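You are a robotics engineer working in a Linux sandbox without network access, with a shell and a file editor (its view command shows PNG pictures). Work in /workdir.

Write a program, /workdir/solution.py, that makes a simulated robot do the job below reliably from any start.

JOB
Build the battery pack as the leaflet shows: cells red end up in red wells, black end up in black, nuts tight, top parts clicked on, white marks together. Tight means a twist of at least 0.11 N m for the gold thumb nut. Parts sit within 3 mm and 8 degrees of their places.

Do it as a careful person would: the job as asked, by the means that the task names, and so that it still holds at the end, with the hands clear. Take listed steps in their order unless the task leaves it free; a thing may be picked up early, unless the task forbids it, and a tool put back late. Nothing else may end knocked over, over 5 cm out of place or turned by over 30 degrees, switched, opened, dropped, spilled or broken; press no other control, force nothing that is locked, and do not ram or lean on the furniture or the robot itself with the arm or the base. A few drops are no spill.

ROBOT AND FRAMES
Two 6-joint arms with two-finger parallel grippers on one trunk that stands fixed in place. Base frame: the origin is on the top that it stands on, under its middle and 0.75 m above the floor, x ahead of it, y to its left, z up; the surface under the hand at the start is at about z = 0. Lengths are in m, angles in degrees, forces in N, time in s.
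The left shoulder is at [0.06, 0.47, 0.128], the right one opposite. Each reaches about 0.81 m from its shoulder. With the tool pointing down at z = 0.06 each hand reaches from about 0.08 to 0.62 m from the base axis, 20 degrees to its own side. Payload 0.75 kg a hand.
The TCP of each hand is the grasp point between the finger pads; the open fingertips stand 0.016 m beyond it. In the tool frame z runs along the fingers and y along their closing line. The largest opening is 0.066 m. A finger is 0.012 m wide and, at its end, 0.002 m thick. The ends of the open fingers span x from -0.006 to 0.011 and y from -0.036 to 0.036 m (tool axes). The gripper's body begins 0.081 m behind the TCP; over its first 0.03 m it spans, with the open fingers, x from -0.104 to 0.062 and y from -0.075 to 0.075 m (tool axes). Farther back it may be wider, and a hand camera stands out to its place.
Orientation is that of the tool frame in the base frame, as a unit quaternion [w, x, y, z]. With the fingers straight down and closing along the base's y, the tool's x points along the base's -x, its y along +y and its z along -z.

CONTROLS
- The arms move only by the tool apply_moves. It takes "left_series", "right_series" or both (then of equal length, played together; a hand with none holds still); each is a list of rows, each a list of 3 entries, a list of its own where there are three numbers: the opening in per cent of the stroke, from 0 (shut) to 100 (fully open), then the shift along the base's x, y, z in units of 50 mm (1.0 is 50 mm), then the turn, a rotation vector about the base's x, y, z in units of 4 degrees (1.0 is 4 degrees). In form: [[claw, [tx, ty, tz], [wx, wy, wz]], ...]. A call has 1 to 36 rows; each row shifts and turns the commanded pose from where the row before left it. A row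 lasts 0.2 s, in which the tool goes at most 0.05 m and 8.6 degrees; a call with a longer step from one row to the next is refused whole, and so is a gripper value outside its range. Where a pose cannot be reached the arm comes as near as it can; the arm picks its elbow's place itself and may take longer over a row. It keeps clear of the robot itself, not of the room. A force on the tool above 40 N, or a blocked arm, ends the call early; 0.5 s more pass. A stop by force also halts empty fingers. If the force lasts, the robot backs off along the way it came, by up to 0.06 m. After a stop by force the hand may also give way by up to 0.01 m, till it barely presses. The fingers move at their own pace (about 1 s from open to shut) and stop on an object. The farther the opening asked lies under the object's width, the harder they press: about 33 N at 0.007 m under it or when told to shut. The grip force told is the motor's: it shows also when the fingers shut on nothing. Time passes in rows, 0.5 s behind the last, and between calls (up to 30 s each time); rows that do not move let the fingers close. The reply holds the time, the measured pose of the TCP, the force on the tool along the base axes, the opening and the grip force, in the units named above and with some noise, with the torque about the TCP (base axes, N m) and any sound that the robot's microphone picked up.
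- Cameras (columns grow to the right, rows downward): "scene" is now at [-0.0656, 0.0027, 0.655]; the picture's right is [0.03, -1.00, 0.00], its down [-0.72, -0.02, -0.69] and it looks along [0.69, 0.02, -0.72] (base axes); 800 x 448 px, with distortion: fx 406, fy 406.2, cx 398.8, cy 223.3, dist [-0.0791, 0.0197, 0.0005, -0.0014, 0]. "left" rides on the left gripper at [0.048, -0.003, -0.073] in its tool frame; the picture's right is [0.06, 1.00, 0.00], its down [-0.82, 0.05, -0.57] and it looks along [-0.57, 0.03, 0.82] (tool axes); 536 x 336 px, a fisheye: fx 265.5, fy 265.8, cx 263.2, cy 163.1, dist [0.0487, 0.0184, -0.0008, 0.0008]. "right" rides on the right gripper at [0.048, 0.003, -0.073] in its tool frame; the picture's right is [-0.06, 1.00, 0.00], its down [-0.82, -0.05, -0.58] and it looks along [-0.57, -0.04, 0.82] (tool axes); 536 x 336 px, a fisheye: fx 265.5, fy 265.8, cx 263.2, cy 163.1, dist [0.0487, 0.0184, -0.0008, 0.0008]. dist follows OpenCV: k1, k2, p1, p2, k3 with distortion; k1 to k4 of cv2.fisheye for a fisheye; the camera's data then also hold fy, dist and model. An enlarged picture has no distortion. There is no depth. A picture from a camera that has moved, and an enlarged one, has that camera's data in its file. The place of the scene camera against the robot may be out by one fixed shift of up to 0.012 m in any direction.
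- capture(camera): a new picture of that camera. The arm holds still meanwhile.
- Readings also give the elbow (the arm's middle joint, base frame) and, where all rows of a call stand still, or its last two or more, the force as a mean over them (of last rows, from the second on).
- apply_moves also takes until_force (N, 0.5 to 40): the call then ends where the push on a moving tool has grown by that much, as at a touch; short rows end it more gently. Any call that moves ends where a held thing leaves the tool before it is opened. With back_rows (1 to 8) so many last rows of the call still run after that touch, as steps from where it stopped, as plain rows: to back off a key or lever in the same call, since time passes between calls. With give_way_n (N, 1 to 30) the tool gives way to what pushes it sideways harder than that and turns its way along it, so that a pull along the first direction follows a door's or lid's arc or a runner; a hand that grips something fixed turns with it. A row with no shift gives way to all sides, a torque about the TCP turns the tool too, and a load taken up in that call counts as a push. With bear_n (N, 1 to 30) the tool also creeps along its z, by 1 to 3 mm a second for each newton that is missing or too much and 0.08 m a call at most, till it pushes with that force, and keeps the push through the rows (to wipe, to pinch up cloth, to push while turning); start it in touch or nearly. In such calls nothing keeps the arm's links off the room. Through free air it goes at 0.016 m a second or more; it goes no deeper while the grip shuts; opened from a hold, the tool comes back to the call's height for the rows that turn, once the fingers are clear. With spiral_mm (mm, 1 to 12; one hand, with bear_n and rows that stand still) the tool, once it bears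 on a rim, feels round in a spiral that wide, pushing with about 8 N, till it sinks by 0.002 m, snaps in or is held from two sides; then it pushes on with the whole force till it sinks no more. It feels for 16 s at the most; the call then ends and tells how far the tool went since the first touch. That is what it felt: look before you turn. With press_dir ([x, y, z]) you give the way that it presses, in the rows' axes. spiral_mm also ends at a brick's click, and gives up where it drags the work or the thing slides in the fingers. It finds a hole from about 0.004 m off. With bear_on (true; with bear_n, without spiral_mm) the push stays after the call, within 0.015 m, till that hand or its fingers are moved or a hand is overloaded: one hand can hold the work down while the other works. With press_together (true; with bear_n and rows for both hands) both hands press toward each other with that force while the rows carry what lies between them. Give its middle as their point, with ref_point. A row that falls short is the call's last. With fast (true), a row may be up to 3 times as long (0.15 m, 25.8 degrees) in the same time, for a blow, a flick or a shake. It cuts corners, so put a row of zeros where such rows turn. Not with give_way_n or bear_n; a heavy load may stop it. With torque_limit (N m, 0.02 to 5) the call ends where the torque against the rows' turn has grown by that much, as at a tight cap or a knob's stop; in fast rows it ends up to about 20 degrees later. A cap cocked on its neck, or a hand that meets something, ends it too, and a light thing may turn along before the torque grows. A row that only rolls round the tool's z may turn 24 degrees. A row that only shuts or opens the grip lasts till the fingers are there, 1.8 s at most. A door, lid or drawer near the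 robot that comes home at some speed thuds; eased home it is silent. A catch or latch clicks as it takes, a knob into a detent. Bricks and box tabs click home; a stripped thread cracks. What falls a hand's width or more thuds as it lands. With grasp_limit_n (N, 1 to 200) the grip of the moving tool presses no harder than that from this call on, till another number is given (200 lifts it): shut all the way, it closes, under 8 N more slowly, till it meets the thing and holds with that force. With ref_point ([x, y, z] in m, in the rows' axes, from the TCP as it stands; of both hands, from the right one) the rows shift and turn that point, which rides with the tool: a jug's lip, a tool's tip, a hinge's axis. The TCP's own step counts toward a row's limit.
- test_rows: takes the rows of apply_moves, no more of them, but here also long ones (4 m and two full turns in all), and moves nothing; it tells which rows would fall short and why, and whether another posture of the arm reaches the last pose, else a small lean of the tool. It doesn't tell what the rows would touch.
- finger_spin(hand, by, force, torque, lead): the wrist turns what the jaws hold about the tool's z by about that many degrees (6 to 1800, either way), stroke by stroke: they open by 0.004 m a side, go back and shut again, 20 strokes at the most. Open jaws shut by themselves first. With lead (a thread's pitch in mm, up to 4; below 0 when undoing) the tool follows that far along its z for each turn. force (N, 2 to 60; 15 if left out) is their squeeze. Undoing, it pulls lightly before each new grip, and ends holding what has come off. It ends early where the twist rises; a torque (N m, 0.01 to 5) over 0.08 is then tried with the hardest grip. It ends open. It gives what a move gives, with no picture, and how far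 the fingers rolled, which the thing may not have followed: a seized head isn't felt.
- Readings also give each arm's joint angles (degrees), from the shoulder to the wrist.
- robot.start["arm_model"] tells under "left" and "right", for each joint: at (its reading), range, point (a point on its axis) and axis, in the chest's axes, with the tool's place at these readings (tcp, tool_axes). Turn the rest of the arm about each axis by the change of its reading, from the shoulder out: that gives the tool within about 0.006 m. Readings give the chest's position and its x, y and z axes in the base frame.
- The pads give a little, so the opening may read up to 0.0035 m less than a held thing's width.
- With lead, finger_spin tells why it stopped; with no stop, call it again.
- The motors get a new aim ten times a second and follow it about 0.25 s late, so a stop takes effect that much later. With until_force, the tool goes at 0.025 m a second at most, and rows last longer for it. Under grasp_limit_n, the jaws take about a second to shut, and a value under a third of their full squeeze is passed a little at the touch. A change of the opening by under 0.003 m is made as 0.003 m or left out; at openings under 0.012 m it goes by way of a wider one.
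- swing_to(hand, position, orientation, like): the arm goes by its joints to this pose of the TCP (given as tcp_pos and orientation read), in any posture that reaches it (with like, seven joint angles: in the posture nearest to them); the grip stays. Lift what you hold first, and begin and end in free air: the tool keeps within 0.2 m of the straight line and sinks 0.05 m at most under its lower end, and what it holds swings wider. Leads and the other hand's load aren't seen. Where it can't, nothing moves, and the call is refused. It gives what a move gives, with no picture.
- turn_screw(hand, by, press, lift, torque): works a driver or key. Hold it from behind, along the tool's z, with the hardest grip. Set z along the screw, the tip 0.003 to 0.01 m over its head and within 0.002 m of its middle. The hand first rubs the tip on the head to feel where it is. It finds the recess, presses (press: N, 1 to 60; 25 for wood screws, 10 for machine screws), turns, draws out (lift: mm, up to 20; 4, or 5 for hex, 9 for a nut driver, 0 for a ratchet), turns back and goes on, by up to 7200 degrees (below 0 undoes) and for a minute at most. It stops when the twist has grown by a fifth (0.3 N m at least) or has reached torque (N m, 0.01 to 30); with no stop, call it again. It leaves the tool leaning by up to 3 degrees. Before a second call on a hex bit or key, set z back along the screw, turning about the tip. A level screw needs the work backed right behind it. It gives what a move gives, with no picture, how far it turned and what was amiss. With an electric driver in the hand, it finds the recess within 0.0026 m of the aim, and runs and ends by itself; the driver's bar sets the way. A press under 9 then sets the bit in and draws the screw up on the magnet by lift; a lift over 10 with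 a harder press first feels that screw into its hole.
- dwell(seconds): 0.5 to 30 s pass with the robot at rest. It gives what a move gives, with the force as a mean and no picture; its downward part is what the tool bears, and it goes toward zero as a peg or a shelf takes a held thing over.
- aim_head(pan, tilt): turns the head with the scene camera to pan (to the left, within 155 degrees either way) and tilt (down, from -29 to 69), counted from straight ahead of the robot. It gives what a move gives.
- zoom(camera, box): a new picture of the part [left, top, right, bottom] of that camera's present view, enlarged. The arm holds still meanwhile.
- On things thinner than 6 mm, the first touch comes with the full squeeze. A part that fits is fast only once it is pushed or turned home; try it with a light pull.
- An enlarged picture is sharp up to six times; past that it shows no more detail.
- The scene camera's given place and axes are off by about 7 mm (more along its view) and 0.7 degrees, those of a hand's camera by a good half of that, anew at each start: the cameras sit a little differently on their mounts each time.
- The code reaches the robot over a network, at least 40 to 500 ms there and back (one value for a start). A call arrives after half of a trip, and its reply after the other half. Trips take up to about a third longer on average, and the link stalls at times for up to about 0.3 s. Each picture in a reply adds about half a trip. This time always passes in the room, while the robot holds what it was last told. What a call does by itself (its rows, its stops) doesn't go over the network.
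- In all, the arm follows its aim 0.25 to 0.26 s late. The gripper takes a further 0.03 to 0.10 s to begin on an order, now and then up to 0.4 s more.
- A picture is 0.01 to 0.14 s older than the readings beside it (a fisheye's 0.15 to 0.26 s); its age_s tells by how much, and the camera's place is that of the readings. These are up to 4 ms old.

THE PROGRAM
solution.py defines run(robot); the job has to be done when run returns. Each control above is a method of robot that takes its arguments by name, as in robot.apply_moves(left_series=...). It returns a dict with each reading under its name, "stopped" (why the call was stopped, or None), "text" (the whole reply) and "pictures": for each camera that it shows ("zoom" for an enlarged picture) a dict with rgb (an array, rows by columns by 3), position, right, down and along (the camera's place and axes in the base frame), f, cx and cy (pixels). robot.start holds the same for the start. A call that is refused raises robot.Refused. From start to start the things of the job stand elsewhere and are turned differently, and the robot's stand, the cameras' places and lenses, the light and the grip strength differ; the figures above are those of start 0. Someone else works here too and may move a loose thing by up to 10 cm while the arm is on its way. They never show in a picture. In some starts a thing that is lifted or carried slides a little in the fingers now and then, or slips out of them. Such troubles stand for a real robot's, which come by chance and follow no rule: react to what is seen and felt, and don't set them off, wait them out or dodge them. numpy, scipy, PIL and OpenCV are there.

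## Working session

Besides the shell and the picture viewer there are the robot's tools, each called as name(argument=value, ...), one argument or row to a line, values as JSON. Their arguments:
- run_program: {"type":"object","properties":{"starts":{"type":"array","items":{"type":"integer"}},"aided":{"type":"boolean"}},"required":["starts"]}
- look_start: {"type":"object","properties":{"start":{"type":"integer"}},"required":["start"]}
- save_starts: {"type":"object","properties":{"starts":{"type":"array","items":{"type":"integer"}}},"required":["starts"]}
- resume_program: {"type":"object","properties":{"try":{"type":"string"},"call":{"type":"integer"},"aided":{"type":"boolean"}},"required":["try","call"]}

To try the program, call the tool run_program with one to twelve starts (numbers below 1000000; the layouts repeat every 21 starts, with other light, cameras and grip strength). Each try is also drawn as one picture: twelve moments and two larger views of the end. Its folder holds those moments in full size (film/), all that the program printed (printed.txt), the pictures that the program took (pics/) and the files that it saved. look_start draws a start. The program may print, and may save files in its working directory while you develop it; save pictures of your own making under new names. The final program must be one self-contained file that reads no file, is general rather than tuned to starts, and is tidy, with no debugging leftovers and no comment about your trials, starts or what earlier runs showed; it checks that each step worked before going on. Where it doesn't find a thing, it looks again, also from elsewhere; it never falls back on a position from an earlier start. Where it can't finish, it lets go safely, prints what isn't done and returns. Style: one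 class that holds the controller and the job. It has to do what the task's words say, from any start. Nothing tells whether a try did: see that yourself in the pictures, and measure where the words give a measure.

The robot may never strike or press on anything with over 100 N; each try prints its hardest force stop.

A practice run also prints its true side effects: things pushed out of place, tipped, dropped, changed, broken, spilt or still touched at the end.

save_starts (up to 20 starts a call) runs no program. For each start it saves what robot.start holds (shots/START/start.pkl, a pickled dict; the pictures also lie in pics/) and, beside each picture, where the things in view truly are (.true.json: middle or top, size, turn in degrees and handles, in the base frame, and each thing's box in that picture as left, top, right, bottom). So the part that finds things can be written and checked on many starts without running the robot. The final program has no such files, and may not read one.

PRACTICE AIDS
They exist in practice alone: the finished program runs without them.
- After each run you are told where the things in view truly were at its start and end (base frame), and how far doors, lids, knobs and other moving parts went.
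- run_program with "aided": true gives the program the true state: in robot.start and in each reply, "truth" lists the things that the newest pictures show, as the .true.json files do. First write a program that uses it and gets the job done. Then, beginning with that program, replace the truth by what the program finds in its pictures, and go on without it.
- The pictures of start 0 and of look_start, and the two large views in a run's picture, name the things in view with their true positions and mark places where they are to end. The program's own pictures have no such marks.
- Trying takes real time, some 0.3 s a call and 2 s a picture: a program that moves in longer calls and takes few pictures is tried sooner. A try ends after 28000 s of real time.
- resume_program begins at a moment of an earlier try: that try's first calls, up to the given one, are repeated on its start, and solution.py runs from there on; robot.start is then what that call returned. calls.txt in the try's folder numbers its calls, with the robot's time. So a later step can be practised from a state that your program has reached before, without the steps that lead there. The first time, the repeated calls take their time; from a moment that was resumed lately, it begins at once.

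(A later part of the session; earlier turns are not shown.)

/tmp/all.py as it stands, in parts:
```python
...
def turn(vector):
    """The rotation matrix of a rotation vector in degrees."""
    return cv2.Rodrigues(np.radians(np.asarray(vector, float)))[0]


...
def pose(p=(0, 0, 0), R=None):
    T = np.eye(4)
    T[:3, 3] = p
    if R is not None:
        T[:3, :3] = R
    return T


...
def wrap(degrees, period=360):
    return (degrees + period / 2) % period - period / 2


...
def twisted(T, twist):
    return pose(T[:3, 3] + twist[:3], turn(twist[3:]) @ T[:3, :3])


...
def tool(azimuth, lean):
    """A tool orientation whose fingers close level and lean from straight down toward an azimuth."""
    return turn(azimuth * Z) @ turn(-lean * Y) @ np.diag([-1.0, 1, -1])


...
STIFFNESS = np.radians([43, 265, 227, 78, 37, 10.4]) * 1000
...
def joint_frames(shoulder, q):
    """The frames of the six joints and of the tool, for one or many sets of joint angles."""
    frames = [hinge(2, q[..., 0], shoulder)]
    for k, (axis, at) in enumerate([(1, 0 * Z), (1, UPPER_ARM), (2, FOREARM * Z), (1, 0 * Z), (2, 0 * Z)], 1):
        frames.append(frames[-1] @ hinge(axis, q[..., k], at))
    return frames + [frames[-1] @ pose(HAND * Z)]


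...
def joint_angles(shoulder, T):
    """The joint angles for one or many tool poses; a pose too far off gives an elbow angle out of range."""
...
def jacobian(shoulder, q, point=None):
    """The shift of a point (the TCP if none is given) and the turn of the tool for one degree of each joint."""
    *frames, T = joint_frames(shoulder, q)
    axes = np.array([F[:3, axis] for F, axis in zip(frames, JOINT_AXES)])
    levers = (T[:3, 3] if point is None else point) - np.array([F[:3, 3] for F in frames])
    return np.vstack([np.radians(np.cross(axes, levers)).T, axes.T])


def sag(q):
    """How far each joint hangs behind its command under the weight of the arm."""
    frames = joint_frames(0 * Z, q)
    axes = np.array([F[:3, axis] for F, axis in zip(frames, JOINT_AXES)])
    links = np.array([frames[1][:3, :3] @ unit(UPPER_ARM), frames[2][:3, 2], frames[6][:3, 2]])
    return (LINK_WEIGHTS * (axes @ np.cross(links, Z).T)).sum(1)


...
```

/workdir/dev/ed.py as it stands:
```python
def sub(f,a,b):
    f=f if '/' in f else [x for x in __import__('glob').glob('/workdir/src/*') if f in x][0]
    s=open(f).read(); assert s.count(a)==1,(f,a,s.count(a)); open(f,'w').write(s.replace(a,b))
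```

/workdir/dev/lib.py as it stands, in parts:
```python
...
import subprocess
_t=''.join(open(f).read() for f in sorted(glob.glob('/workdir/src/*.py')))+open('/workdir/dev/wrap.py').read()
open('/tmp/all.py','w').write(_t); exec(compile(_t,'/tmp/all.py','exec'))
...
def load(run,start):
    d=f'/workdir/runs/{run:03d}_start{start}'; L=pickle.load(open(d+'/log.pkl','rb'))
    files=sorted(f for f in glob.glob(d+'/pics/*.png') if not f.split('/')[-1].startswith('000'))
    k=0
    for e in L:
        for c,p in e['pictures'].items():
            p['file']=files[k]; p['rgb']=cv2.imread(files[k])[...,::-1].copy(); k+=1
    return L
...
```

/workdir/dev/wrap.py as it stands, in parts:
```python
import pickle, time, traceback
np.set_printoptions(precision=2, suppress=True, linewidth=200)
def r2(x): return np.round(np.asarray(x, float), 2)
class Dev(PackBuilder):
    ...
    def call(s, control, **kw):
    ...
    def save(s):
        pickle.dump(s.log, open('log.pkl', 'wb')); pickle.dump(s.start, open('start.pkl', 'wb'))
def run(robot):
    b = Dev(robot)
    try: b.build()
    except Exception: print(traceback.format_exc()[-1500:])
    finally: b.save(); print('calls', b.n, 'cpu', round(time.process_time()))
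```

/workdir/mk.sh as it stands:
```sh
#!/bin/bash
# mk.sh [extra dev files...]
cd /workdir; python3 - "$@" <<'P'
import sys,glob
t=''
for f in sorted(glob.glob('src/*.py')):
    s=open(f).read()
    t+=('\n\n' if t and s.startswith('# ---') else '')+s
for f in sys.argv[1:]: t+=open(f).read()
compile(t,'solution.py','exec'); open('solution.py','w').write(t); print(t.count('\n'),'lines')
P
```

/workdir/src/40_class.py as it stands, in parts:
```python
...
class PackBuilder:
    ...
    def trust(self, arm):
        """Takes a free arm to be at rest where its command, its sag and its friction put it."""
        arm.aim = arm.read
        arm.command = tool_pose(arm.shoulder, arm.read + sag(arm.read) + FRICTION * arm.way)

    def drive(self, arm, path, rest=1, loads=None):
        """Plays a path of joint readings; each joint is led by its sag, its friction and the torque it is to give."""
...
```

```bash
cd /workdir; cat > dev/m1.py <<'E'
exec(open('/workdir/dev/lib.py').read())
run,st,a,b=map(int,sys.argv[1:5]); L=pickle.load(open(f'/workdir/runs/{run:03d}_start{st}/log.pkl','rb'))
for i in range(a-1,min(b,len(L))):
    e=L[i]
    if e['control']=='apply_moves':
        h=[k for k in e['args'] if 'series' in k][0][:-7]; p=e['pre'][h]; sh=np.array([60,470*(1 if h=='left' else -1),128])
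        prev=L[i-1]['post'][h]['read']; rd=e['post'][h]['read']; c=joint_angles(sh,p['command'])
        print(i+1,[w for w in e['who'] if w not in('drive','call','fit_part','build','run')][-1][:6],len(e['args'][h+'_series']),'want',p['aim']-prev,'got',rd-prev,'way',p['way'].astype(int),'F',e[h+'_wrist_force'])
    else: print(i+1,e['control'],e['args'].get('camera'),(e['post']['right']['read']-L[i-1]['post']['right']['read']))
E
python3 dev/m1.py 11 9 160 196
```

```text
160 nudge 3 want [ 0.    0.11  0.   -0.15  0.14  0.  ] got [-0.02  0.08  0.14 -0.37  0.01  0.43] way [-1  1 -1 -1  1 -1] F [-7.6, -7.6, 0.3]
161 nudge 3 want [ 0.    0.   -0.02  0.26  0.   -0.38] got [-0.01  0.1   0.04  0.37 -0.26 -0.65] way [-1  1 -1  1  1 -1] F [4.1, 5.2, 3.7]
162 zoom scene [0. 0. 0. 0. 0. 0.]
163 zoom right [0. 0. 0. 0. 0. 0.]
164 nudge 2 want [-0.14  0.31 -0.15  0.09  0.25  0.14] got [-0.04  0.2  -0.17  0.12  0.48  0.02] way [-1  1 -1  1  1  1] F [-5.5, -6.7, -0.3]
165 nudge 3 want [-0.1   0.22 -0.23  0.    0.    0.09] got [-0.11  0.05  0.09 -0.09 -0.21  0.2 ] way [-1  1 -1  1  1  1] F [-2.1, -2.5, 2.3]
166 nudge 3 want [ 0.    0.06 -0.09  0.11  0.    0.  ] got [-0.06  0.44 -0.54  0.15  0.47 -0.49] way [-1  1 -1  1  1  1] F [-13.3, -16.5, -3.0]
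167 nudge 3 want [ 0.    0.   -0.15  0.15  0.    0.26] got [ 0.02 -0.04  0.11 -0.08 -0.35  0.54] way [-1  1 -1  1  1  1] F [1.3, 2.8, 1.7]
168 nudge 3 want [ 0.    0.   -0.24  0.18  0.35 -0.23] got [-0.02 -0.05  0.21  0.33  0.05 -0.06] way [-1  1 -1  1  1  1] F [-2.2, -3.1, -0.1]
169 nudge 3 want [-0.03  0.   -0.38  0.    0.24 -0.37] got [-0.    0.08 -0.33  0.06  0.21 -0.32] way [-1  1 -1  1  1  1] F [-10.9, -12.2, -3.9]
170 nudge 5 want [-0.1   0.97 -0.52  0.    0.    0.  ] got [-0.14  0.65 -0.82  0.06  0.48 -0.31] way [-1  1 -1  1  1  1] F [-9.2, -13.0, -1.7]
171 glide 6 want [ 0.77 -2.57  3.5  -2.1  -2.56  1.84] got [ 0.6  -2.02  2.96 -1.85 -2.21  1.66] way [ 1 -1  1 -1 -1  1] F [11.1, 13.5, -1.8]
172 nudge 3 want [ 0.17 -0.47  0.78 -0.27 -0.66  0.21] got [ 0.27 -0.81  1.4  -0.81 -1.09  0.41] way [ 1 -1  1 -1 -1  1] F [10.6, 12.7, -2.4]
173 nudge 3 want [ 0.07  0.    0.12  0.   -0.22  0.28] got [ 0.17  0.01 -0.11 -0.08  0.15  0.28] way [ 1 -1  1 -1 -1  1] F [5.8, 7.9, -4.1]
174 nudge 3 want [ 0.    0.    0.23 -0.19 -0.35  0.18] got [-0.01 -0.09  0.25  0.2  -0.49 -0.13] way [ 1 -1  1 -1 -1  1] F [11.3, 15.2, -0.8]
175 nudge 3 want [ 0.    0.    0.15 -0.38  0.    0.31] got [-0.01 -0.03  0.05 -0.31  0.08  0.33] way [ 1 -1  1 -1 -1  1] F [4.2, 4.9, -3.2]
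176 zoom scene [0. 0. 0. 0. 0. 0.]
177 zoom right [0. 0. 0. 0. 0. 0.]
178 nudge 2 want [-0.08  0.07  0.89 -0.02 -0.93  0.1 ] got [-0.01 -0.09  0.87 -0.14 -0.9   0.47] way [ 1 -1  1 -1 -1  1] F [11.4, 16.2, 1.9]
179 nudge 3 want [ 0.    0.    0.35 -0.13 -0.35 -0.22] got [ 0.04  0.04  0.17 -0.24 -0.33 -0.19] way [ 1 -1  1 -1 -1  1] F [10.3, 11.9, 0.0]
180 nudge 3 want [0.   0.   0.15 0.   0.   0.  ] got [-0.01 -0.11  0.55  0.21 -0.15 -0.46] way [ 1 -1  1 -1 -1  1] F [5.3, 6.3, -3.1]
181 nudge 3 want [ 0.   -0.07  0.   -0.23 -0.27  0.56] got [-0.    0.01 -0.04 -0.58  0.13  0.72] way [ 1 -1  1 -1 -1  1] F [11.0, 12.5, -1.4]
182 nudge 3 want [ 0.12 -0.04  0.    0.   -0.33  0.16] got [ 0.04 -0.03  0.15  0.   -0.63  0.48] way [ 1 -1  1 -1 -1  1] F [9.0, 11.4, -1.6]
183 nudge 3 want [ 0.07 -0.14  0.14  0.    0.   -0.32] got [ 0.03 -0.09  0.29  0.08 -0.09 -0.56] way [ 1 -1  1 -1 -1  1] F [8.3, 10.7, -1.9]
184 nudge 5 want [ 0.    0.    1.43 -0.12 -1.68  0.45] got [ 0.05 -0.07  0.74 -0.16 -1.38  0.23] way [ 1 -1  1 -1 -1  1] F [12.7, 17.4, 2.1]
185 glide 5 want [-0.39  0.88 -4.05  1.56  4.54 -1.5 ] got [-0.22  0.41 -4.04  1.61  4.51 -1.14] way [-1  1 -1  1  1 -1] F [-10.4, -11.7, -2.8]
186 nudge 3 want [-0.19  0.7  -0.09  0.    0.   -0.39] got [-0.16  0.82 -0.38 -0.1   0.23 -0.23] way [-1  1 -1  1  1 -1] F [-11.6, -15.5, -2.3]
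187 zoom scene [0. 0. 0. 0. 0. 0.]
188 zoom right [0. 0. 0. 0. 0. 0.]
189 nudge 2 want [-0.13  0.41 -0.1   0.34  0.   -0.29] got [-0.05  0.64 -0.63  0.18  0.64 -0.27] way [-1  1 -1  1  1 -1] F [-11.2, -13.6, -2.4]
190 nudge 3 want [ 0.    0.11 -0.16  0.02  0.    0.  ] got [-0.01  0.09 -0.15 -0.05 -0.35  0.04] way [-1  1 -1  1  1 -1] F [-6.6, -6.9, -0.5]
191 nudge 3 want [ 0.    0.01  0.    0.09  0.32 -0.04] got [-0.01 -0.02  0.07  0.36  0.43 -0.38] way [-1  1 -1  1  1 -1] F [-8.4, -9.7, -1.6]
192 nudge 3 want [-0.08  0.08 -0.21  0.    0.    0.  ] got [-0.02  0.09 -0.13  0.08  0.15  0.08] way [-1  1 -1  1  1 -1] F [-6.6, -8.3, -1.0]
193 nudge 3 want [-0.08  0.07 -0.25  0.    0.   -0.03] got [-0.07  0.07 -0.11 -0.26 -0.4   0.24] way [-1  1 -1  1  1 -1] F [2.1, 2.7, 2.1]
194 nudge 3 want [ 0.    0.    0.    0.21  0.23 -0.21] got [-0.04 -0.09  0.2   0.25  0.16 -0.08] way [-1  1 -1  1  1 -1] F [3.3, 4.2, 2.1]
195 nudge 5 want [ 0.    1.07 -0.57  0.    0.   -0.11] got [-0.06  0.55 -0.47  0.22  0.08 -0.83] way [-1  1 -1  1  1 -1] F [-12.3, -15.3, 0.2]
196 glide 6 want [ 0.37 -2.04  2.32 -1.1  -1.58  1.37] got [ 0.17 -1.63  2.39 -1.1  -1.37  1.26] way [ 1 -1  1 -1 -1  1] F [16.2, 19.4, 0.1]
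```

```bash
cd /workdir; cat > dev/m2.py <<'E'
exec(open('/workdir/dev/lib.py').read())
def seq(run,st,h):
    d=f'/workdir/runs/{run:03d}_start{st}/'; L=pickle.load(open(d+'log.pkl','rb')); S=pickle.load(open(d+'start.pkl','rb'))
    sh=np.array([60,470*(1 if h=='left' else -1),128]); C=pose(1000*np.array(S[h+'_tcp_pos']),Rotation.from_quat(np.roll(S[h+'_orientation'],-1)).as_matrix()); out=[]
    for i,e in enumerate(L):
        if h+'_series' in e['args']:
            for r in e['args'][h+'_series']: C=twisted(C,np.r_[np.array(r[1])*50,np.array(r[2])*4])
            q=e['post'][h]['read']; J=jacobian(sh,q); W=np.r_[e[h+'_wrist_force'],e[h+'_moment']]
            tau=-(np.degrees(J[:3]).T@W[:3]/1000+J[3:].T@W[3:])
            out.append(Record(n=i+1,C=C,q=q,tau=tau,J=J,W=W,who=[w for w in e['who'] if w not in('drive','call')][-1],way=e['pre'][h]['way'],e=e))
    return sh,out
if __name__=='__main__':
    from scipy.optimize import least_squares
    sh,S=seq(11,9,'right')
    S=[s for s in S]
    def res(x):
        K=x[6:12]; g=x[12:16]; R=[]
        for s in S:
            c=joint_angles(sh,twisted(s.C,x[:6])); R.append(wrap(c-s.q)-s.tau/K-sag(s.q)*np.r_[1,g,1])
        return np.array(R)
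    x0=np.r_[np.zeros(6),STIFFNESS/1000,np.ones(4)]
    r=least_squares(lambda x:res(x).ravel(),x0,loss='soft_l1',f_scale=.2); x=r.x; print(x[:6],np.degrees(x[6:12]),x[12:]); R=res(x); print(R.std(0))
    for s,e in zip(S,R):
        if 164<=s.n<=196: print(s.n,s.who[:5],'tau',s.tau,'res',e,'cart',s.J@e)
E
python3 dev/m2.py
```

```text
[ 3.25 -1.83 11.19  0.15 -0.3   0.1 ] [     333.12      343.64      615.78       67.62 26450315.97       51.58] [ -0.03   3.29   8.52 -20.11]
[0.33 0.78 0.92 0.71 0.77 0.68]
164 nudge tau [ 0.24 -0.31 -1.75 -0.1  -1.51 -0.02] res [-0.3   0.49 -0.14 -0.11  0.28  0.18] cart [ 2.34 -2.97 -4.58 -0.49  0.32 -0.52]
165 nudge tau [ 0.14  1.02 -0.13 -0.05 -0.77 -0.03] res [-0.27  0.45 -0.64 -0.05  0.5   0.09] cart [ 2.69 -1.86 -1.26 -0.24  0.15 -0.45]
166 nudge tau [ 0.71 -2.25 -5.16 -0.04 -3.9   0.05] res [-0.32  0.62  0.27 -0.1   0.06  0.48] cart [ 1.84 -3.69 -8.42 -0.63  0.58 -0.77]
167 nudge tau [-0.53  0.86  0.95 -0.07  0.4   0.02] res [-0.13  0.15 -0.57  0.16  0.4   0.24] cart [ 1.11 -0.2   1.48  0.21  0.14 -0.44]
168 nudge tau [ 0.32 -0.46 -1.1   0.03 -1.    0.02] res [-0.25  0.42 -0.83 -0.1   0.72  0.07] cart [ 2.69 -1.86  0.04 -0.27  0.11 -0.46]
169 nudge tau [-0.02 -2.69 -4.54 -0.27 -3.06  0.06] res [-0.22  0.72 -0.58  0.09  0.75 -0.03] cart [ 1.25 -2.23 -5.05 -0.65  0.61 -0.36]
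170 nudge tau [ 1.14 -1.46 -3.73  0.03 -2.97  0.02] res [-0.38  0.85 -0.38 -0.24  0.31  0.32] cart [ 3.61 -3.45 -6.99 -0.65  0.34 -0.72]
171 glide tau [-0.53 -0.63  2.95 -0.03  3.14 -0.02] res [ 0.27 -1.34 -0.05 -0.42  0.06  0.23] cart [-0.74  1.67 15.07  0.88 -1.12  0.08]
172 nudge tau [-0.45 -1.01  2.6   0.01  2.95  0.01] res [ 0.16 -0.96 -0.61  0.11  0.45  0.01] cart [-0.69  2.19 13.6   0.95 -0.62  0.03]
173 nudge tau [-0.68 -2.09  0.71 -0.12  1.75  0.05] res [ 0.1  -0.79 -0.19  0.31  0.08 -0.04] cart [-1.02  1.84  9.43  0.89 -0.32  0.08]
174 nudge tau [-1.03 -0.2   3.46  0.06  3.27  0.03] res [ 0.16 -1.03 -0.45 -0.24  0.2   0.29] cart [ 0.21  1.85 13.92  0.98 -0.93 -0.12]
175 nudge tau [-0.19 -1.57  0.39 -0.14  1.22 -0.  ] res [ 0.03 -0.77 -0.06 -0.12  0.13  0.3 ] cart [ 0.18  0.11  8.66  0.61 -0.48 -0.26]
178 nudge tau [-1.38  1.49  4.66 -0.09  3.57 -0.06] res [ 0.25 -1.22 -0.3  -0.02  0.21  0.06] cart [-1.23  2.51 14.81  1.04 -0.82  0.14]
179 nudge tau [-0.2   0.45  3.33  0.12  2.89 -0.03] res [ 0.01 -1.1   0.04 -0.09  0.17  0.01] cart [ 0.16 -0.24 11.43  0.66 -0.62 -0.04]
180 nudge tau [-0.27 -1.41  0.86  0.07  1.55  0.08] res [ 0.03 -0.68 -0.13 -0.27  0.33  0.35] cart [ 0.4  -0.48  7.94  0.36 -0.47 -0.34]
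181 nudge tau [-0.09 -0.63  2.76  0.16  2.66  0.01] res [ 0.   -0.88 -0.28  0.04 -0.05  0.26] cart [ 0.93  1.44 11.34  1.09 -0.67 -0.23]
182 nudge tau [-0.58 -0.54  2.52  0.11  2.55  0.02] res [ 0.17 -0.92 -0.41  0.08  0.22 -0.08] cart [-0.64  2.36 12.21  0.89 -0.64  0.17]
183 nudge tau [-0.59 -0.95  2.01  0.08  2.16  0.06] res [ 0.21 -0.9  -0.5   0.02  0.31  0.13] cart [-0.75  2.56 12.58  0.93 -0.65  0.01]
184 nudge tau [-1.24  1.76  5.23  0.04  3.84 -0.07] res [ 0.27 -1.33 -0.03  0.09 -0.06  0.51] cart [-1.73  3.   14.58  1.39 -0.71 -0.18]
185 glide tau [-0.02 -1.76 -3.93 -0.24 -2.8   0.04] res [-0.3   0.91 -0.67  0.33  0.64 -0.42] cart [ 1.79 -1.73 -6.52 -0.65  0.71 -0.1 ]
186 nudge tau [ 1.09 -1.91 -4.81 -0.06 -3.75  0.02] res [-0.51  0.82 -0.31  0.26  0.46 -0.56] cart [ 3.14 -3.93 -7.57 -0.81  0.7  -0.14]
189 nudge tau [ 0.5  -1.89 -4.39 -0.17 -3.33  0.  ] res [-0.36  0.51  0.28  0.36 -0.04 -0.4 ] cart [ 1.24 -2.79 -7.51 -0.52  0.69 -0.01]
190 nudge tau [-0.17 -0.46 -2.   -0.33 -1.66 -0.06] res [-0.23  0.28  0.04  0.57  0.28 -0.37] cart [-0.21 -1.64 -4.08 -0.27  0.76 -0.01]
191 nudge tau [ 0.1  -1.1  -2.95 -0.09 -2.21  0.04] res [-0.27  0.43  0.06  0.08  0.2  -0.14] cart [ 1.33 -2.7  -5.29 -0.54  0.46 -0.19]
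192 nudge tau [ 0.41 -1.03 -2.64 -0.12 -2.14  0.  ] res [-0.38  0.41 -0.07  0.03  0.07 -0.19] cart [ 2.85 -2.86 -4.11 -0.38  0.25 -0.22]
193 nudge tau [-0.08  1.16  1.23 -0.05  0.53 -0.07] res [-0.31  0.05 -0.58  0.23  0.44 -0.38] cart [ 2.39 -1.43  2.51  0.07  0.06 -0.08]
194 nudge tau [-0.14  1.22  1.63  0.07  0.88 -0.04] res [-0.26  0.13 -0.82  0.07  0.53 -0.54] cart [ 2.72 -0.94  3.17 -0.03 -0.13  0.11]
195 nudge tau [ 0.65 -0.29 -3.74 -0.   -3.4   0.04] res [-0.32  0.91 -0.46 -0.1   0.49  0.1 ] cart [ 2.67 -3.02 -7.37 -0.75  0.51 -0.52]
196 glide tau [-0.6   0.55  5.08  0.15  4.44 -0.02] res [ 0.25 -1.34 -0.56 -0.1   0.03 -0.23] cart [-0.13  3.75 18.04  1.32 -1.27  0.46]
```

```bash
cd /workdir; cat > dev/m3.py <<'E'
__name__='x'
exec(open('/workdir/dev/m2.py').read())
sh,S=seq(11,9,'right')
E0=np.array([0,0,6,0,0,0.])
for s in S:
    if 164<=s.n<=196:
        c=joint_angles(sh,twisted(s.C,E0)); d=wrap(c-s.q)-sag(s.q); j=s.e['right_joint angles']
        print(s.n,s.who[:5],'W',s.W,'lead',d,'cart',s.J@d,j[2], np.array([j[0],j[1],j[3],j[4],j[5],j[6]])-s.q)
print(S[-20].e['text'])
E
python3 dev/m3.py | cut -c1-230
```

```text
164 nudge W [-5.5  -6.7  -0.3   0.13 -0.05  0.02] lead [ 0.09  1.92 -1.36 -0.83  1.36  0.73] cart [  1.31  -1.65 -12.97  -1.74   0.62  -0.81] 0.0 [-0.03  0.07 -0.08  0.02  0.07  0.01]
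165 nudge W [-2.1  -2.5   2.3  -0.17  0.28 -0.06] lead [ 0.1   2.1  -1.71 -0.74  1.58  0.62] cart [  1.29  -1.13 -13.04  -1.76   0.71  -0.75] 0.0 [-0.02  0.12 -0.17  0.01  0.08 -0.09]
166 nudge W [-13.3  -16.5   -3.     0.14  -0.28   0.07] lead [ 0.16  1.73 -1.26 -0.78  1.11  1.11] cart [  0.86  -0.65 -11.33  -1.31   0.51  -1.05] 0.0 [ 0.04  0.09 -0.03 -0.03  0.01  0.  ]
167 nudge W [ 1.3   2.8   1.7  -0.22  0.19 -0.04] lead [ 0.13  1.77 -1.53 -0.54  1.47  0.83] cart [  0.42  -0.64 -10.7   -1.37   0.74  -0.9 ] 0.0 [ 0.02  0.03 -0.04  0.04  0.06 -0.04]
168 nudge W [-2.2  -3.1  -0.1  -0.22  0.17 -0.04] lead [ 0.15  1.82 -1.97 -0.7   1.77  0.65] cart [ 1.08 -0.39 -8.57 -1.45  0.52 -0.76] 0.0 [ 0.04  0.08 -0.25  0.01  0.21  0.02]
169 nudge W [-10.9  -12.2   -3.9    0.15  -0.2    0.09] lead [ 0.12  1.74 -2.02 -0.77  1.8   0.61] cart [ 1.56 -0.65 -7.44 -1.44  0.4  -0.75] 0.0 [ 0.04  0.1  -0.12 -0.05  0.1  -0.06]
170 nudge W [ -9.2  -13.    -1.7    0.14  -0.05   0.07] lead [ 0.16  2.09 -1.77 -0.83  1.35  0.91] cart [  1.46  -0.18 -12.32  -1.49   0.5   -0.9 ] 0.0 [-0.02 -0.05  0.1  -0.01 -0.08  0.05]
171 glide W [11.1  13.5  -1.8   0.05  0.06  0.01] lead [ 0.54  0.01 -0.81 -1.18  1.19  0.81] cart [-1.7   0.7   4.52 -0.71 -0.59 -0.38] 0.0 [-0.02  0.08 -0.06 -0.06  0.04 -0.01]
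172 nudge W [10.6  12.7  -2.4   0.06  0.01  0.04] lead [ 0.44  0.34 -1.41 -0.64  1.61  0.63] cart [-1.65  1.45  4.01 -0.55 -0.14 -0.46] 0.0 [ 0.01  0.09 -0.06  0.04  0.12 -0.12]
173 nudge W [ 5.8   7.9  -4.1   0.11 -0.17  0.08] lead [ 0.34  0.33 -1.18 -0.56  1.25  0.63] cart [-0.92  1.19  3.01 -0.39 -0.15 -0.49] 0.0 [-0.06 -0.02  0.05  0.02 -0.03  0.  ]
174 nudge W [11.3  15.2  -0.8  -0.21  0.04 -0.05] lead [ 0.35  0.41 -1.18 -0.94  1.39  0.93] cart [-0.3   0.17  2.25 -0.68 -0.27 -0.75] 0.0 [-0.05  0.07 -0.09  0.03  0.17 -0.07]
175 nudge W [ 4.2   4.9  -3.2   0.24 -0.08  0.09] lead [ 0.36  0.44 -1.09 -1.    1.31  0.9 ] cart [-0.31  0.06  1.49 -0.76 -0.29 -0.7 ] 0.0 [-0.04  0.09 -0.04  0.04 -0.01  0.  ]
178 nudge W [11.4  16.2   1.9  -0.14  0.23 -0.09] lead [ 0.37  0.52 -0.96 -0.86  1.41  0.6 ] cart [-1.2  -0.26 -0.49 -1.05 -0.04 -0.43] 0.0 [-0.03  0.08 -0.01 -0.02  0.09 -0.07]
179 nudge W [10.3  11.9   0.    0.05  0.09  0.  ] lead [ 0.33  0.48 -0.76 -0.76  1.38  0.58] cart [-1.51 -0.82 -1.36 -1.09  0.11 -0.46] 0.0 [-0.07 -0.06  0.02  0.01  0.02 -0.08]
180 nudge W [ 5.3   6.3  -3.1   0.12 -0.22  0.1 ] lead [ 0.34  0.59 -1.16 -0.98  1.53  1.04] cart [-0.44 -0.35  0.08 -0.92 -0.09 -0.87] 0.0 [-0.06  0.05 -0.03  0.   -0.04 -0.02]
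181 nudge W [11.   12.5  -1.4  -0.22  0.21 -0.06] lead [ 0.34  0.51 -1.13 -0.62  1.14  0.87] cart [-0.71  1.32  0.96 -0.42 -0.09 -0.67] 0.0 [-0.05  0.04  0.01  0.08 -0.07 -0.04]
182 nudge W [ 9.   11.4  -1.6  -0.07 -0.06 -0.02] lead [ 0.43  0.5  -1.29 -0.62  1.45  0.55] cart [-1.51  1.54  1.74 -0.66 -0.07 -0.37] 0.0 [ 0.01 -0.03  0.05  0.08  0.06 -0.12]
183 nudge W [ 8.3  10.7  -1.9  -0.23  0.06 -0.03] lead [ 0.47  0.44 -1.42 -0.71  1.53  0.8 ] cart [-1.41  1.88  3.19 -0.52 -0.17 -0.56] 0.0 [-0.02  0.06 -0.03 -0.    0.05 -0.06]
184 nudge W [12.7  17.4   2.1  -0.18  0.23 -0.12] lead [ 0.42  0.49 -0.69 -0.67  1.22  1.04] cart [-2.29  0.28 -1.78 -0.77  0.21 -0.74] 0.0 [ 0.03 -0.07  0.13 -0.04 -0.07 -0.09]
185 glide W [-10.4  -11.7   -2.8    0.16  -0.25   0.07] lead [ 0.05  2.09 -2.08 -0.61  1.82  0.21] cart [  2.05  -0.58 -10.76  -1.7    0.62  -0.53] 0.0 [-0.05  0.12 -0.14 -0.05  0.12 -0.04]
186 nudge W [-11.6  -15.5   -2.3    0.    -0.04   0.02] lead [ 0.03  1.99 -1.83 -0.51  1.6   0.05] cart [  1.76  -0.77 -11.14  -1.66   0.64  -0.36] 0.0 [-0.08  0.1  -0.16  0.15  0.09 -0.21]
189 nudge W [-11.2  -13.6   -2.4    0.06  -0.13   0.01] lead [ 0.08  1.69 -1.21 -0.5   1.06  0.18] cart [  0.87  -0.55 -11.3   -1.43   0.55  -0.29] 0.0 [-0.03  0.06 -0.12 -0.03  0.05 -0.05]
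190 nudge W [-6.6  -6.9  -0.5   0.18  0.01  0.01] lead [ 0.09  1.71 -1.23 -0.43  1.41  0.14] cart [  0.06  -1.3  -11.87  -1.68   0.8   -0.34] 0.0 [-0.02 -0.03  0.03  0.02  0.   -0.09]
191 nudge W [-8.4  -9.7  -1.6   0.15 -0.27  0.06] lead [ 0.1   1.75 -1.31 -0.7   1.3   0.47] cart [  0.96  -1.23 -11.44  -1.61   0.56  -0.58] 0.0 [-0.01  0.09 -0.04  0.06  0.07 -0.11]
192 nudge W [-6.6  -8.3  -1.   -0.04  0.08  0.  ] lead [ 0.04  1.74 -1.39 -0.77  1.16  0.39] cart [  2.03  -1.15 -10.55  -1.5    0.34  -0.52] 0.0 [ 0.01 -0.01 -0.01 -0.02  0.03 -0.09]
193 nudge W [ 2.1   2.7   2.1  -0.11  0.26 -0.08] lead [ 0.03  1.73 -1.54 -0.52  1.56  0.12] cart [  1.14  -1.48 -10.32  -1.64   0.65  -0.41] 0.0 [-0.02 -0.07  0.09  0.04 -0.18 -0.03]
194 nudge W [ 3.3   4.2   2.1  -0.18  0.17 -0.09] lead [ 0.07  1.83 -1.74 -0.56  1.63 -0.  ] cart [  1.21  -0.93 -10.02  -1.68   0.57  -0.25] 0.0 [ 0.02  0.02 -0.11  0.09  0.07 -0.04]
195 nudge W [-12.3  -15.3    0.2    0.16  -0.22   0.07] lead [ 0.13  2.37 -1.91 -0.78  1.59  0.71] cart [  1.43  -0.58 -14.67  -1.81   0.72  -0.81] 0.0 [-0.01  0.07 -0.14 -0.03  0.09  0.09]
196 glide W [16.2  19.4   0.1  -0.16  0.23 -0.06] lead [ 0.51  0.23 -1.14 -0.73  1.16  0.35] cart [-1.75  2.33  4.12 -0.49 -0.41 -0.02] 0.0 [ 0.02  0.09 -0.13  0.07  0.06 -0.07]
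t: 265.9
left_tcp_pos: [0.3411, 0.6211, 0.262]
left_orientation: [-0.018, -0.256, 0.966, 0.023]
left_wrist_force: [-0.3, 0.1, 0.4]
left_moment: [-0.01, -0.03, -0.03]
left_opening: 0.026
left_gripper_force: 0.0
left_joint angles: [-26.3, -6.4, 0.0, 91.0, -3.1, 97.0, 3.0]
left_elbow: [0.083, 0.481, 0.433]
right_tcp_pos: [0.4745, -0.0103, 0.0974]
right_orientation: [0.223, -0.245, 0.943, 0.026]
right_wrist_force: [7.0, 8.8, -2.2]
right_moment: [-0.16, 0.24, -0.09]
right_opening: 0.0169
right_gripper_force: 33.0
right_joint angles: [52.2, 41.8, 0.0, 55.0, -15.0, 61.5, 27.6]
right_elbow: [0.2098, -0.2771, 0.312]
right joints allow a turn about the tool's z of: [140.0, -200.0]
chest position: [-0.0001, -0.0001, 0.1282]
chest axes: [[1.0, 0.0, 0.0], [0.0, 1.0, 0.0], [0.0, 0.0, 1.0]]
head pan, tilt: [-0.1, 52.0]
```

```bash
cd /workdir; python3 - <<'E'
exec(open('dev/ed.py').read())
sub('/workdir/dev/m2.py',"tau=-(np.degrees(J[:3]).T@W[:3]/1000+J[3:].T@W[3:])","Jw=jacobian(sh,q,joint_frames(sh,q)[4][:3,3]); tau=-np.r_[(np.degrees(Jw[:3]).T@W[:3]/1000)[:3],(J[3:].T@W[3:])[3:]]")
E
python3 dev/m2.py
```

```text
[ 3.05 -1.59 10.12  0.11 -0.29  0.17] [     442.47      175.61      248.26 35548863.64 35961436.38       50.16] [  0.03   3.1    8.94 -18.4 ]
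[0.32 0.44 0.92 0.73 0.76 0.7 ]
164 nudge tau [-0.07  1.18 -0.27 -0.04  0.13 -0.02] res [-0.22  0.17 -0.28 -0.18  0.28  0.16] cart [ 2.28 -2.01 -0.3  -0.18 -0.01 -0.42]
165 nudge tau [-0.04  1.77  0.62 -0.12 -0.31 -0.03] res [-0.21  0.16 -0.83 -0.08  0.5   0.07] cart [ 2.81 -0.83  3.04  0.11 -0.17 -0.38]
166 nudge tau [-0.03  1.58 -1.34  0.14  0.29  0.05] res [-0.16 -0.15  0.07 -0.12  0.05  0.46] cart [ 1.38 -1.67  1.19  0.11 -0.05 -0.59]
167 nudge tau [-0.41  0.48  0.57 -0.01 -0.29  0.02] res [-0.14  0.25 -0.64  0.12  0.4   0.22] cart [ 1.43 -0.18  0.83  0.15  0.12 -0.43]
168 nudge tau [ 0.12  0.52 -0.11  0.   -0.28  0.02] res [-0.19  0.29 -0.94 -0.06  0.71  0.04] cart [ 2.33 -0.91  2.06 -0.07 -0.01 -0.37]
169 nudge tau [-0.48  0.34 -1.5   0.07  0.25  0.06] res [-0.14  0.28 -0.68 -0.13  0.75 -0.05] cart [ 1.47 -1.51  0.52 -0.37  0.09 -0.23]
170 nudge tau [ 0.55  1.45 -0.82 -0.04  0.15  0.02] res [-0.23  0.26 -0.57 -0.2   0.31  0.3 ] cart [ 2.92 -1.41  0.64 -0.01 -0.12 -0.55]
171 glide tau [ 0.19 -3.69 -0.11 -0.08  0.01 -0.02] res [ 0.18 -0.13  0.23 -0.43  0.06  0.21] cart [-0.99 -0.21  0.19 -0.3  -0.21  0.01]
172 nudge tau [ 0.29 -3.87 -0.26 -0.04  0.05  0.01] res [ 0.08  0.25 -0.32  0.14  0.44 -0.  ] cart [-1.04  0.4  -1.27 -0.2   0.32 -0.04]
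173 nudge tau [-0.14 -3.76 -0.96  0.07  0.2   0.05] res [ 0.03  0.2   0.07  0.23  0.08 -0.05] cart [-1.13  0.1  -2.92 -0.16  0.39  0.03]
174 nudge tau [-0.22 -3.37  0.29  0.09 -0.2   0.03] res [ 0.04  0.16 -0.22 -0.17  0.2   0.27] cart [ 0.15  0.03 -0.41 -0.1  -0.01 -0.24]
175 nudge tau [ 0.17 -2.74 -0.78 -0.08  0.26 -0.  ] res [ 0.   -0.02  0.13 -0.21  0.12  0.29] cart [-0.   -1.06 -0.58 -0.19  0.01 -0.27]
178 nudge tau [-0.51 -1.96  1.2  -0.1  -0.26 -0.06] res [ 0.1  -0.21 -0.17 -0.08  0.21  0.05] cart [-0.56  0.61  3.14  0.11 -0.16  0.02]
179 nudge tau [ 0.45 -2.36  0.52 -0.1  -0.01 -0.03] res [-0.06 -0.13  0.19  0.03  0.17  0.  ] cart [-0.29 -1.35 -0.13 -0.16  0.16 -0.11]
180 nudge tau [ 0.17 -2.9  -0.63  0.11  0.24  0.08] res [-0.01  0.16  0.06 -0.19  0.33  0.34] cart [-0.2  -1.58 -2.34 -0.41  0.22 -0.37]
181 nudge tau [ 0.55 -3.23  0.17 -0.04 -0.31  0.01] res [-0.06  0.19 -0.1   0.2  -0.05  0.24] cart [ 0.22  0.28 -1.48  0.19  0.22 -0.29]
182 nudge tau [ 0.07 -3.02  0.05  0.09 -0.03  0.02] res [ 0.09  0.1  -0.22  0.2   0.22 -0.09] cart [-1.07  0.97 -0.07  0.    0.19  0.09]
183 nudge tau [ 0.   -3.02 -0.07  0.09 -0.22  0.06] res [ 0.14  0.05 -0.33  0.11  0.31  0.11] cart [-1.1   1.25  1.17  0.09  0.1  -0.06]
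184 nudge tau [-0.33 -1.97  1.49 -0.09 -0.3  -0.07] res [ 0.13 -0.27  0.07  0.15 -0.05  0.5 ] cart [-1.35  1.22  2.4   0.49  0.04 -0.32]
185 glide tau [-0.55  0.99 -1.17  0.1   0.29  0.04] res [-0.2   0.41 -0.79  0.14  0.63 -0.44] cart [ 1.83 -0.9  -0.22 -0.28  0.18  0.03]
186 nudge tau [ 0.24  1.75 -1.15  0.03  0.03  0.02] res [-0.33  0.05 -0.52  0.23  0.45 -0.57] cart [ 2.42 -1.75  2.1  -0.06  0.07  0.07]
189 nudge tau [-0.22  1.37 -1.14  0.07  0.13  0.  ] res [-0.21 -0.13  0.1   0.24 -0.05 -0.42] cart [ 1.01 -1.19  0.62  0.05  0.08  0.16]
190 nudge tau [-0.51  1.17 -0.37 -0.12  0.14 -0.06] res [-0.17 -0.05 -0.09  0.3   0.28 -0.39] cart [ 0.32 -1.13  0.61 -0.06  0.26  0.1 ]
191 nudge tau [-0.33  1.07 -0.78  0.12  0.29  0.04] res [-0.18  0.02 -0.07  0.02  0.2  -0.16] cart [ 1.19 -1.6  -0.   -0.16  0.08 -0.08]
192 nudge tau [-0.03  1.06 -0.55 -0.04 -0.08  0.  ] res [-0.27  0.02 -0.22 -0.06  0.06 -0.21] cart [ 2.71 -1.65  1.19 -0.   -0.16 -0.09]
193 nudge tau [-0.01  0.63  0.71 -0.14 -0.26 -0.07] res [-0.29  0.16 -0.66  0.21  0.44 -0.4 ] cart [ 2.45 -1.15  1.87  0.03  0.06 -0.05]
194 nudge tau [-0.01  0.34  0.76 -0.03 -0.26 -0.04] res [-0.25  0.35 -0.87  0.15  0.53 -0.55] cart [ 2.53 -0.67  1.16 -0.11  0.02  0.12]
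195 nudge tau [-0.08  3.03 -0.42  0.08  0.27  0.04] res [-0.17 -0.   -0.75 -0.08  0.49  0.08] cart [ 2.42 -0.63  4.34  0.19 -0.23 -0.35]
196 glide tau [ 0.4  -3.79  0.75 -0.09 -0.27 -0.02] res [ 0.13  0.11 -0.29  0.05  0.02 -0.24] cart [-0.56  1.73  0.61  0.06 -0.09  0.34]
```

```bash
cd /workdir; python3 - <<'E'
exec(open('dev/ed.py').read())
sub('/workdir/dev/wrap.py',"def r2(x)","_out = []\ndef print(*a): _out.append(' '.join(str(x) for x in a).replace('np.float64', '').replace('np.int64', ''))\ndef r2(x)")
sub('/workdir/dev/wrap.py',"finally: b.save(); print('calls', b.n, 'cpu', round(time.process_time()))","finally: b.save(); print('calls', b.n, 'cpu', round(time.process_time())); open('dev.txt', 'w').write('\\n'.join(_out) + '\\n')")
sub('/workdir/dev/lib.py',"np.set_printoptions","del print\nnp.set_printoptions")
E
cat > dev/e6.py <<'E'
def build(s):
    for arm in s.arms:
        goal = joint_angles(arm.shoulder, pose([330, 620 * arm.side, 260], tool(30 * arm.side, 0)))
        raised = arm.read - 8 * np.eye(6)[1]
        s.drive(arm, [*np.linspace(arm.read, raised, 4)[1:], *np.linspace(raised, goal, 22)[1:]]); s.trust(arm)
    arm = s.arms[1]; q = np.array([-10, 43, 50, -10, 65, 25.])
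    s.drive(arm, np.linspace(arm.read, q - [3, 5, 0, 0, 0, 0], 20)[1:]); s.drive(arm, np.linspace(arm.aim, q, 6)[1:])
    z = arm.T[:3, 2]; rad = turn(-10 * Z) @ X; lat = turn(-10 * Z) @ Y
    def go(tag, rows, **kw):
        s.call('apply_moves', right_series=[[100, list(np.array(a) / 50), list(np.array(b) / 4)] for a, b in rows], **kw); s.log[-1]['tag'] = tag
    O = (np.zeros(3), np.zeros(3)); W = lambda a: [(0 * Z, a * z), (0 * Z, -a * z)]
    for k in range(5): go('zero', [O, O])
    for a in (1.2, 4):
        for k in range(6): go(f'wig{a}', W(a) + [O])
    for k in range(12): go('rad', [(0.3 * rad, 0 * Z), O])
    for k in range(12): go('-rad w', [(-0.3 * rad, 0 * Z)] + W(1.2) + [O])
    for k in range(12): go('lat', [(0.3 * lat, 0 * Z), O])
    for k in range(12): go('-lat w', [(-0.3 * lat, 0 * Z)] + W(1.2) + [O])
    for k in range(8): go('down3', [(-3 * Z, 0 * Z), O])
    for k in range(8): go('up1.2', [(1.2 * Z, 0 * Z), O])
    for k in range(8): go('up4', [(4 * Z, 0 * Z), O])
    for k in range(6): go('down slow', [(-0.5 * Z, 0 * Z)] * 8 + [O])
Dev.build = build
E
./mk.sh dev/wrap.py dev/e6.py
```

```text
1488 lines
```

run_program(
  starts=[9],
)

```text
start 9: the program ran to its end; ended at 130 s after 99 calls; force stops 0; side effects: none; picture: runs/012_start9/film.png
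truly, at the start (base frame, m): pack cell middle [0.575, -0.14, 0.038], turned 90.0 degrees; pack cell middle [0.575, -0.195, 0.038], turned 90.0 degrees; pack cell middle [0.564, -0.327, 0.038], turned 12.0 degrees; pack cell middle [0.387, 0.059, 0.038], turned -54.0 degrees; pack cell middle [0.515, -0.195, 0.038], turned 90.0 degrees; pack cell middle [0.521, -0.29, 0.038], turned -177.0 degrees; cell spacer frame middle [0.415, -0.22, 0.022], turned 90.0 degrees; cell link middle [0.433, 0.195, 0.016], turned -119.0 degrees; cell link middle [0.416, 0.261, 0.016], turned -71.0 degrees; cell link middle [0.512, 0.426, 0.016], turned 82.0 degrees; pack cover middle [0.432, 0.43, 0.019], turned -94.0 degrees; gold thumb nut middle [0.639, -0.41, 0.007], turned 20.0 degrees; balance module middle [0.561, 0.199, 0.011], turned -84.0 degrees; green plug-in fuse middle [0.585, 0.43, 0.011], turned 32.0 degrees; yellow dust cap middle [0.592, 0.342, 0.013], turned 6.0 degrees; battery pack leaflet middle [0.224, 0.09, 0.133], turned 90.0 degrees
truly, at the end (base frame, m): pack cell middle [0.575, -0.14, 0.038], turned 90.0 degrees; pack cell middle [0.575, -0.195, 0.038], turned 90.0 degrees; pack cell middle [0.564, -0.327, 0.038], turned 12.0 degrees; pack cell middle [0.387, 0.059, 0.038], turned -54.0 degrees; pack cell middle [0.515, -0.195, 0.038], turned 90.0 degrees; pack cell middle [0.521, -0.29, 0.038], turned -177.0 degrees; cell spacer frame middle [0.415, -0.22, 0.022], turned 90.0 degrees; cell link middle [0.433, 0.195, 0.016], turned -119.0 degrees; cell link middle [0.416, 0.261, 0.016], turned -71.0 degrees; cell link middle [0.512, 0.426, 0.016], turned 82.0 degrees; pack cover middle [0.432, 0.43, 0.019], turned -94.0 degrees; gold thumb nut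 middle [0.639, -0.41, 0.007], turned 20.0 degrees; gold thumb nut middle [0.58, 0.469, 0.007], turned -166.0 degrees; balance module middle [0.561, 0.199, 0.011], turned -84.0 degrees; green plug-in fuse middle [0.585, 0.43, 0.011], turned 32.0 degrees; yellow dust cap middle [0.592, 0.342, 0.013], turned 6.0 degrees
```

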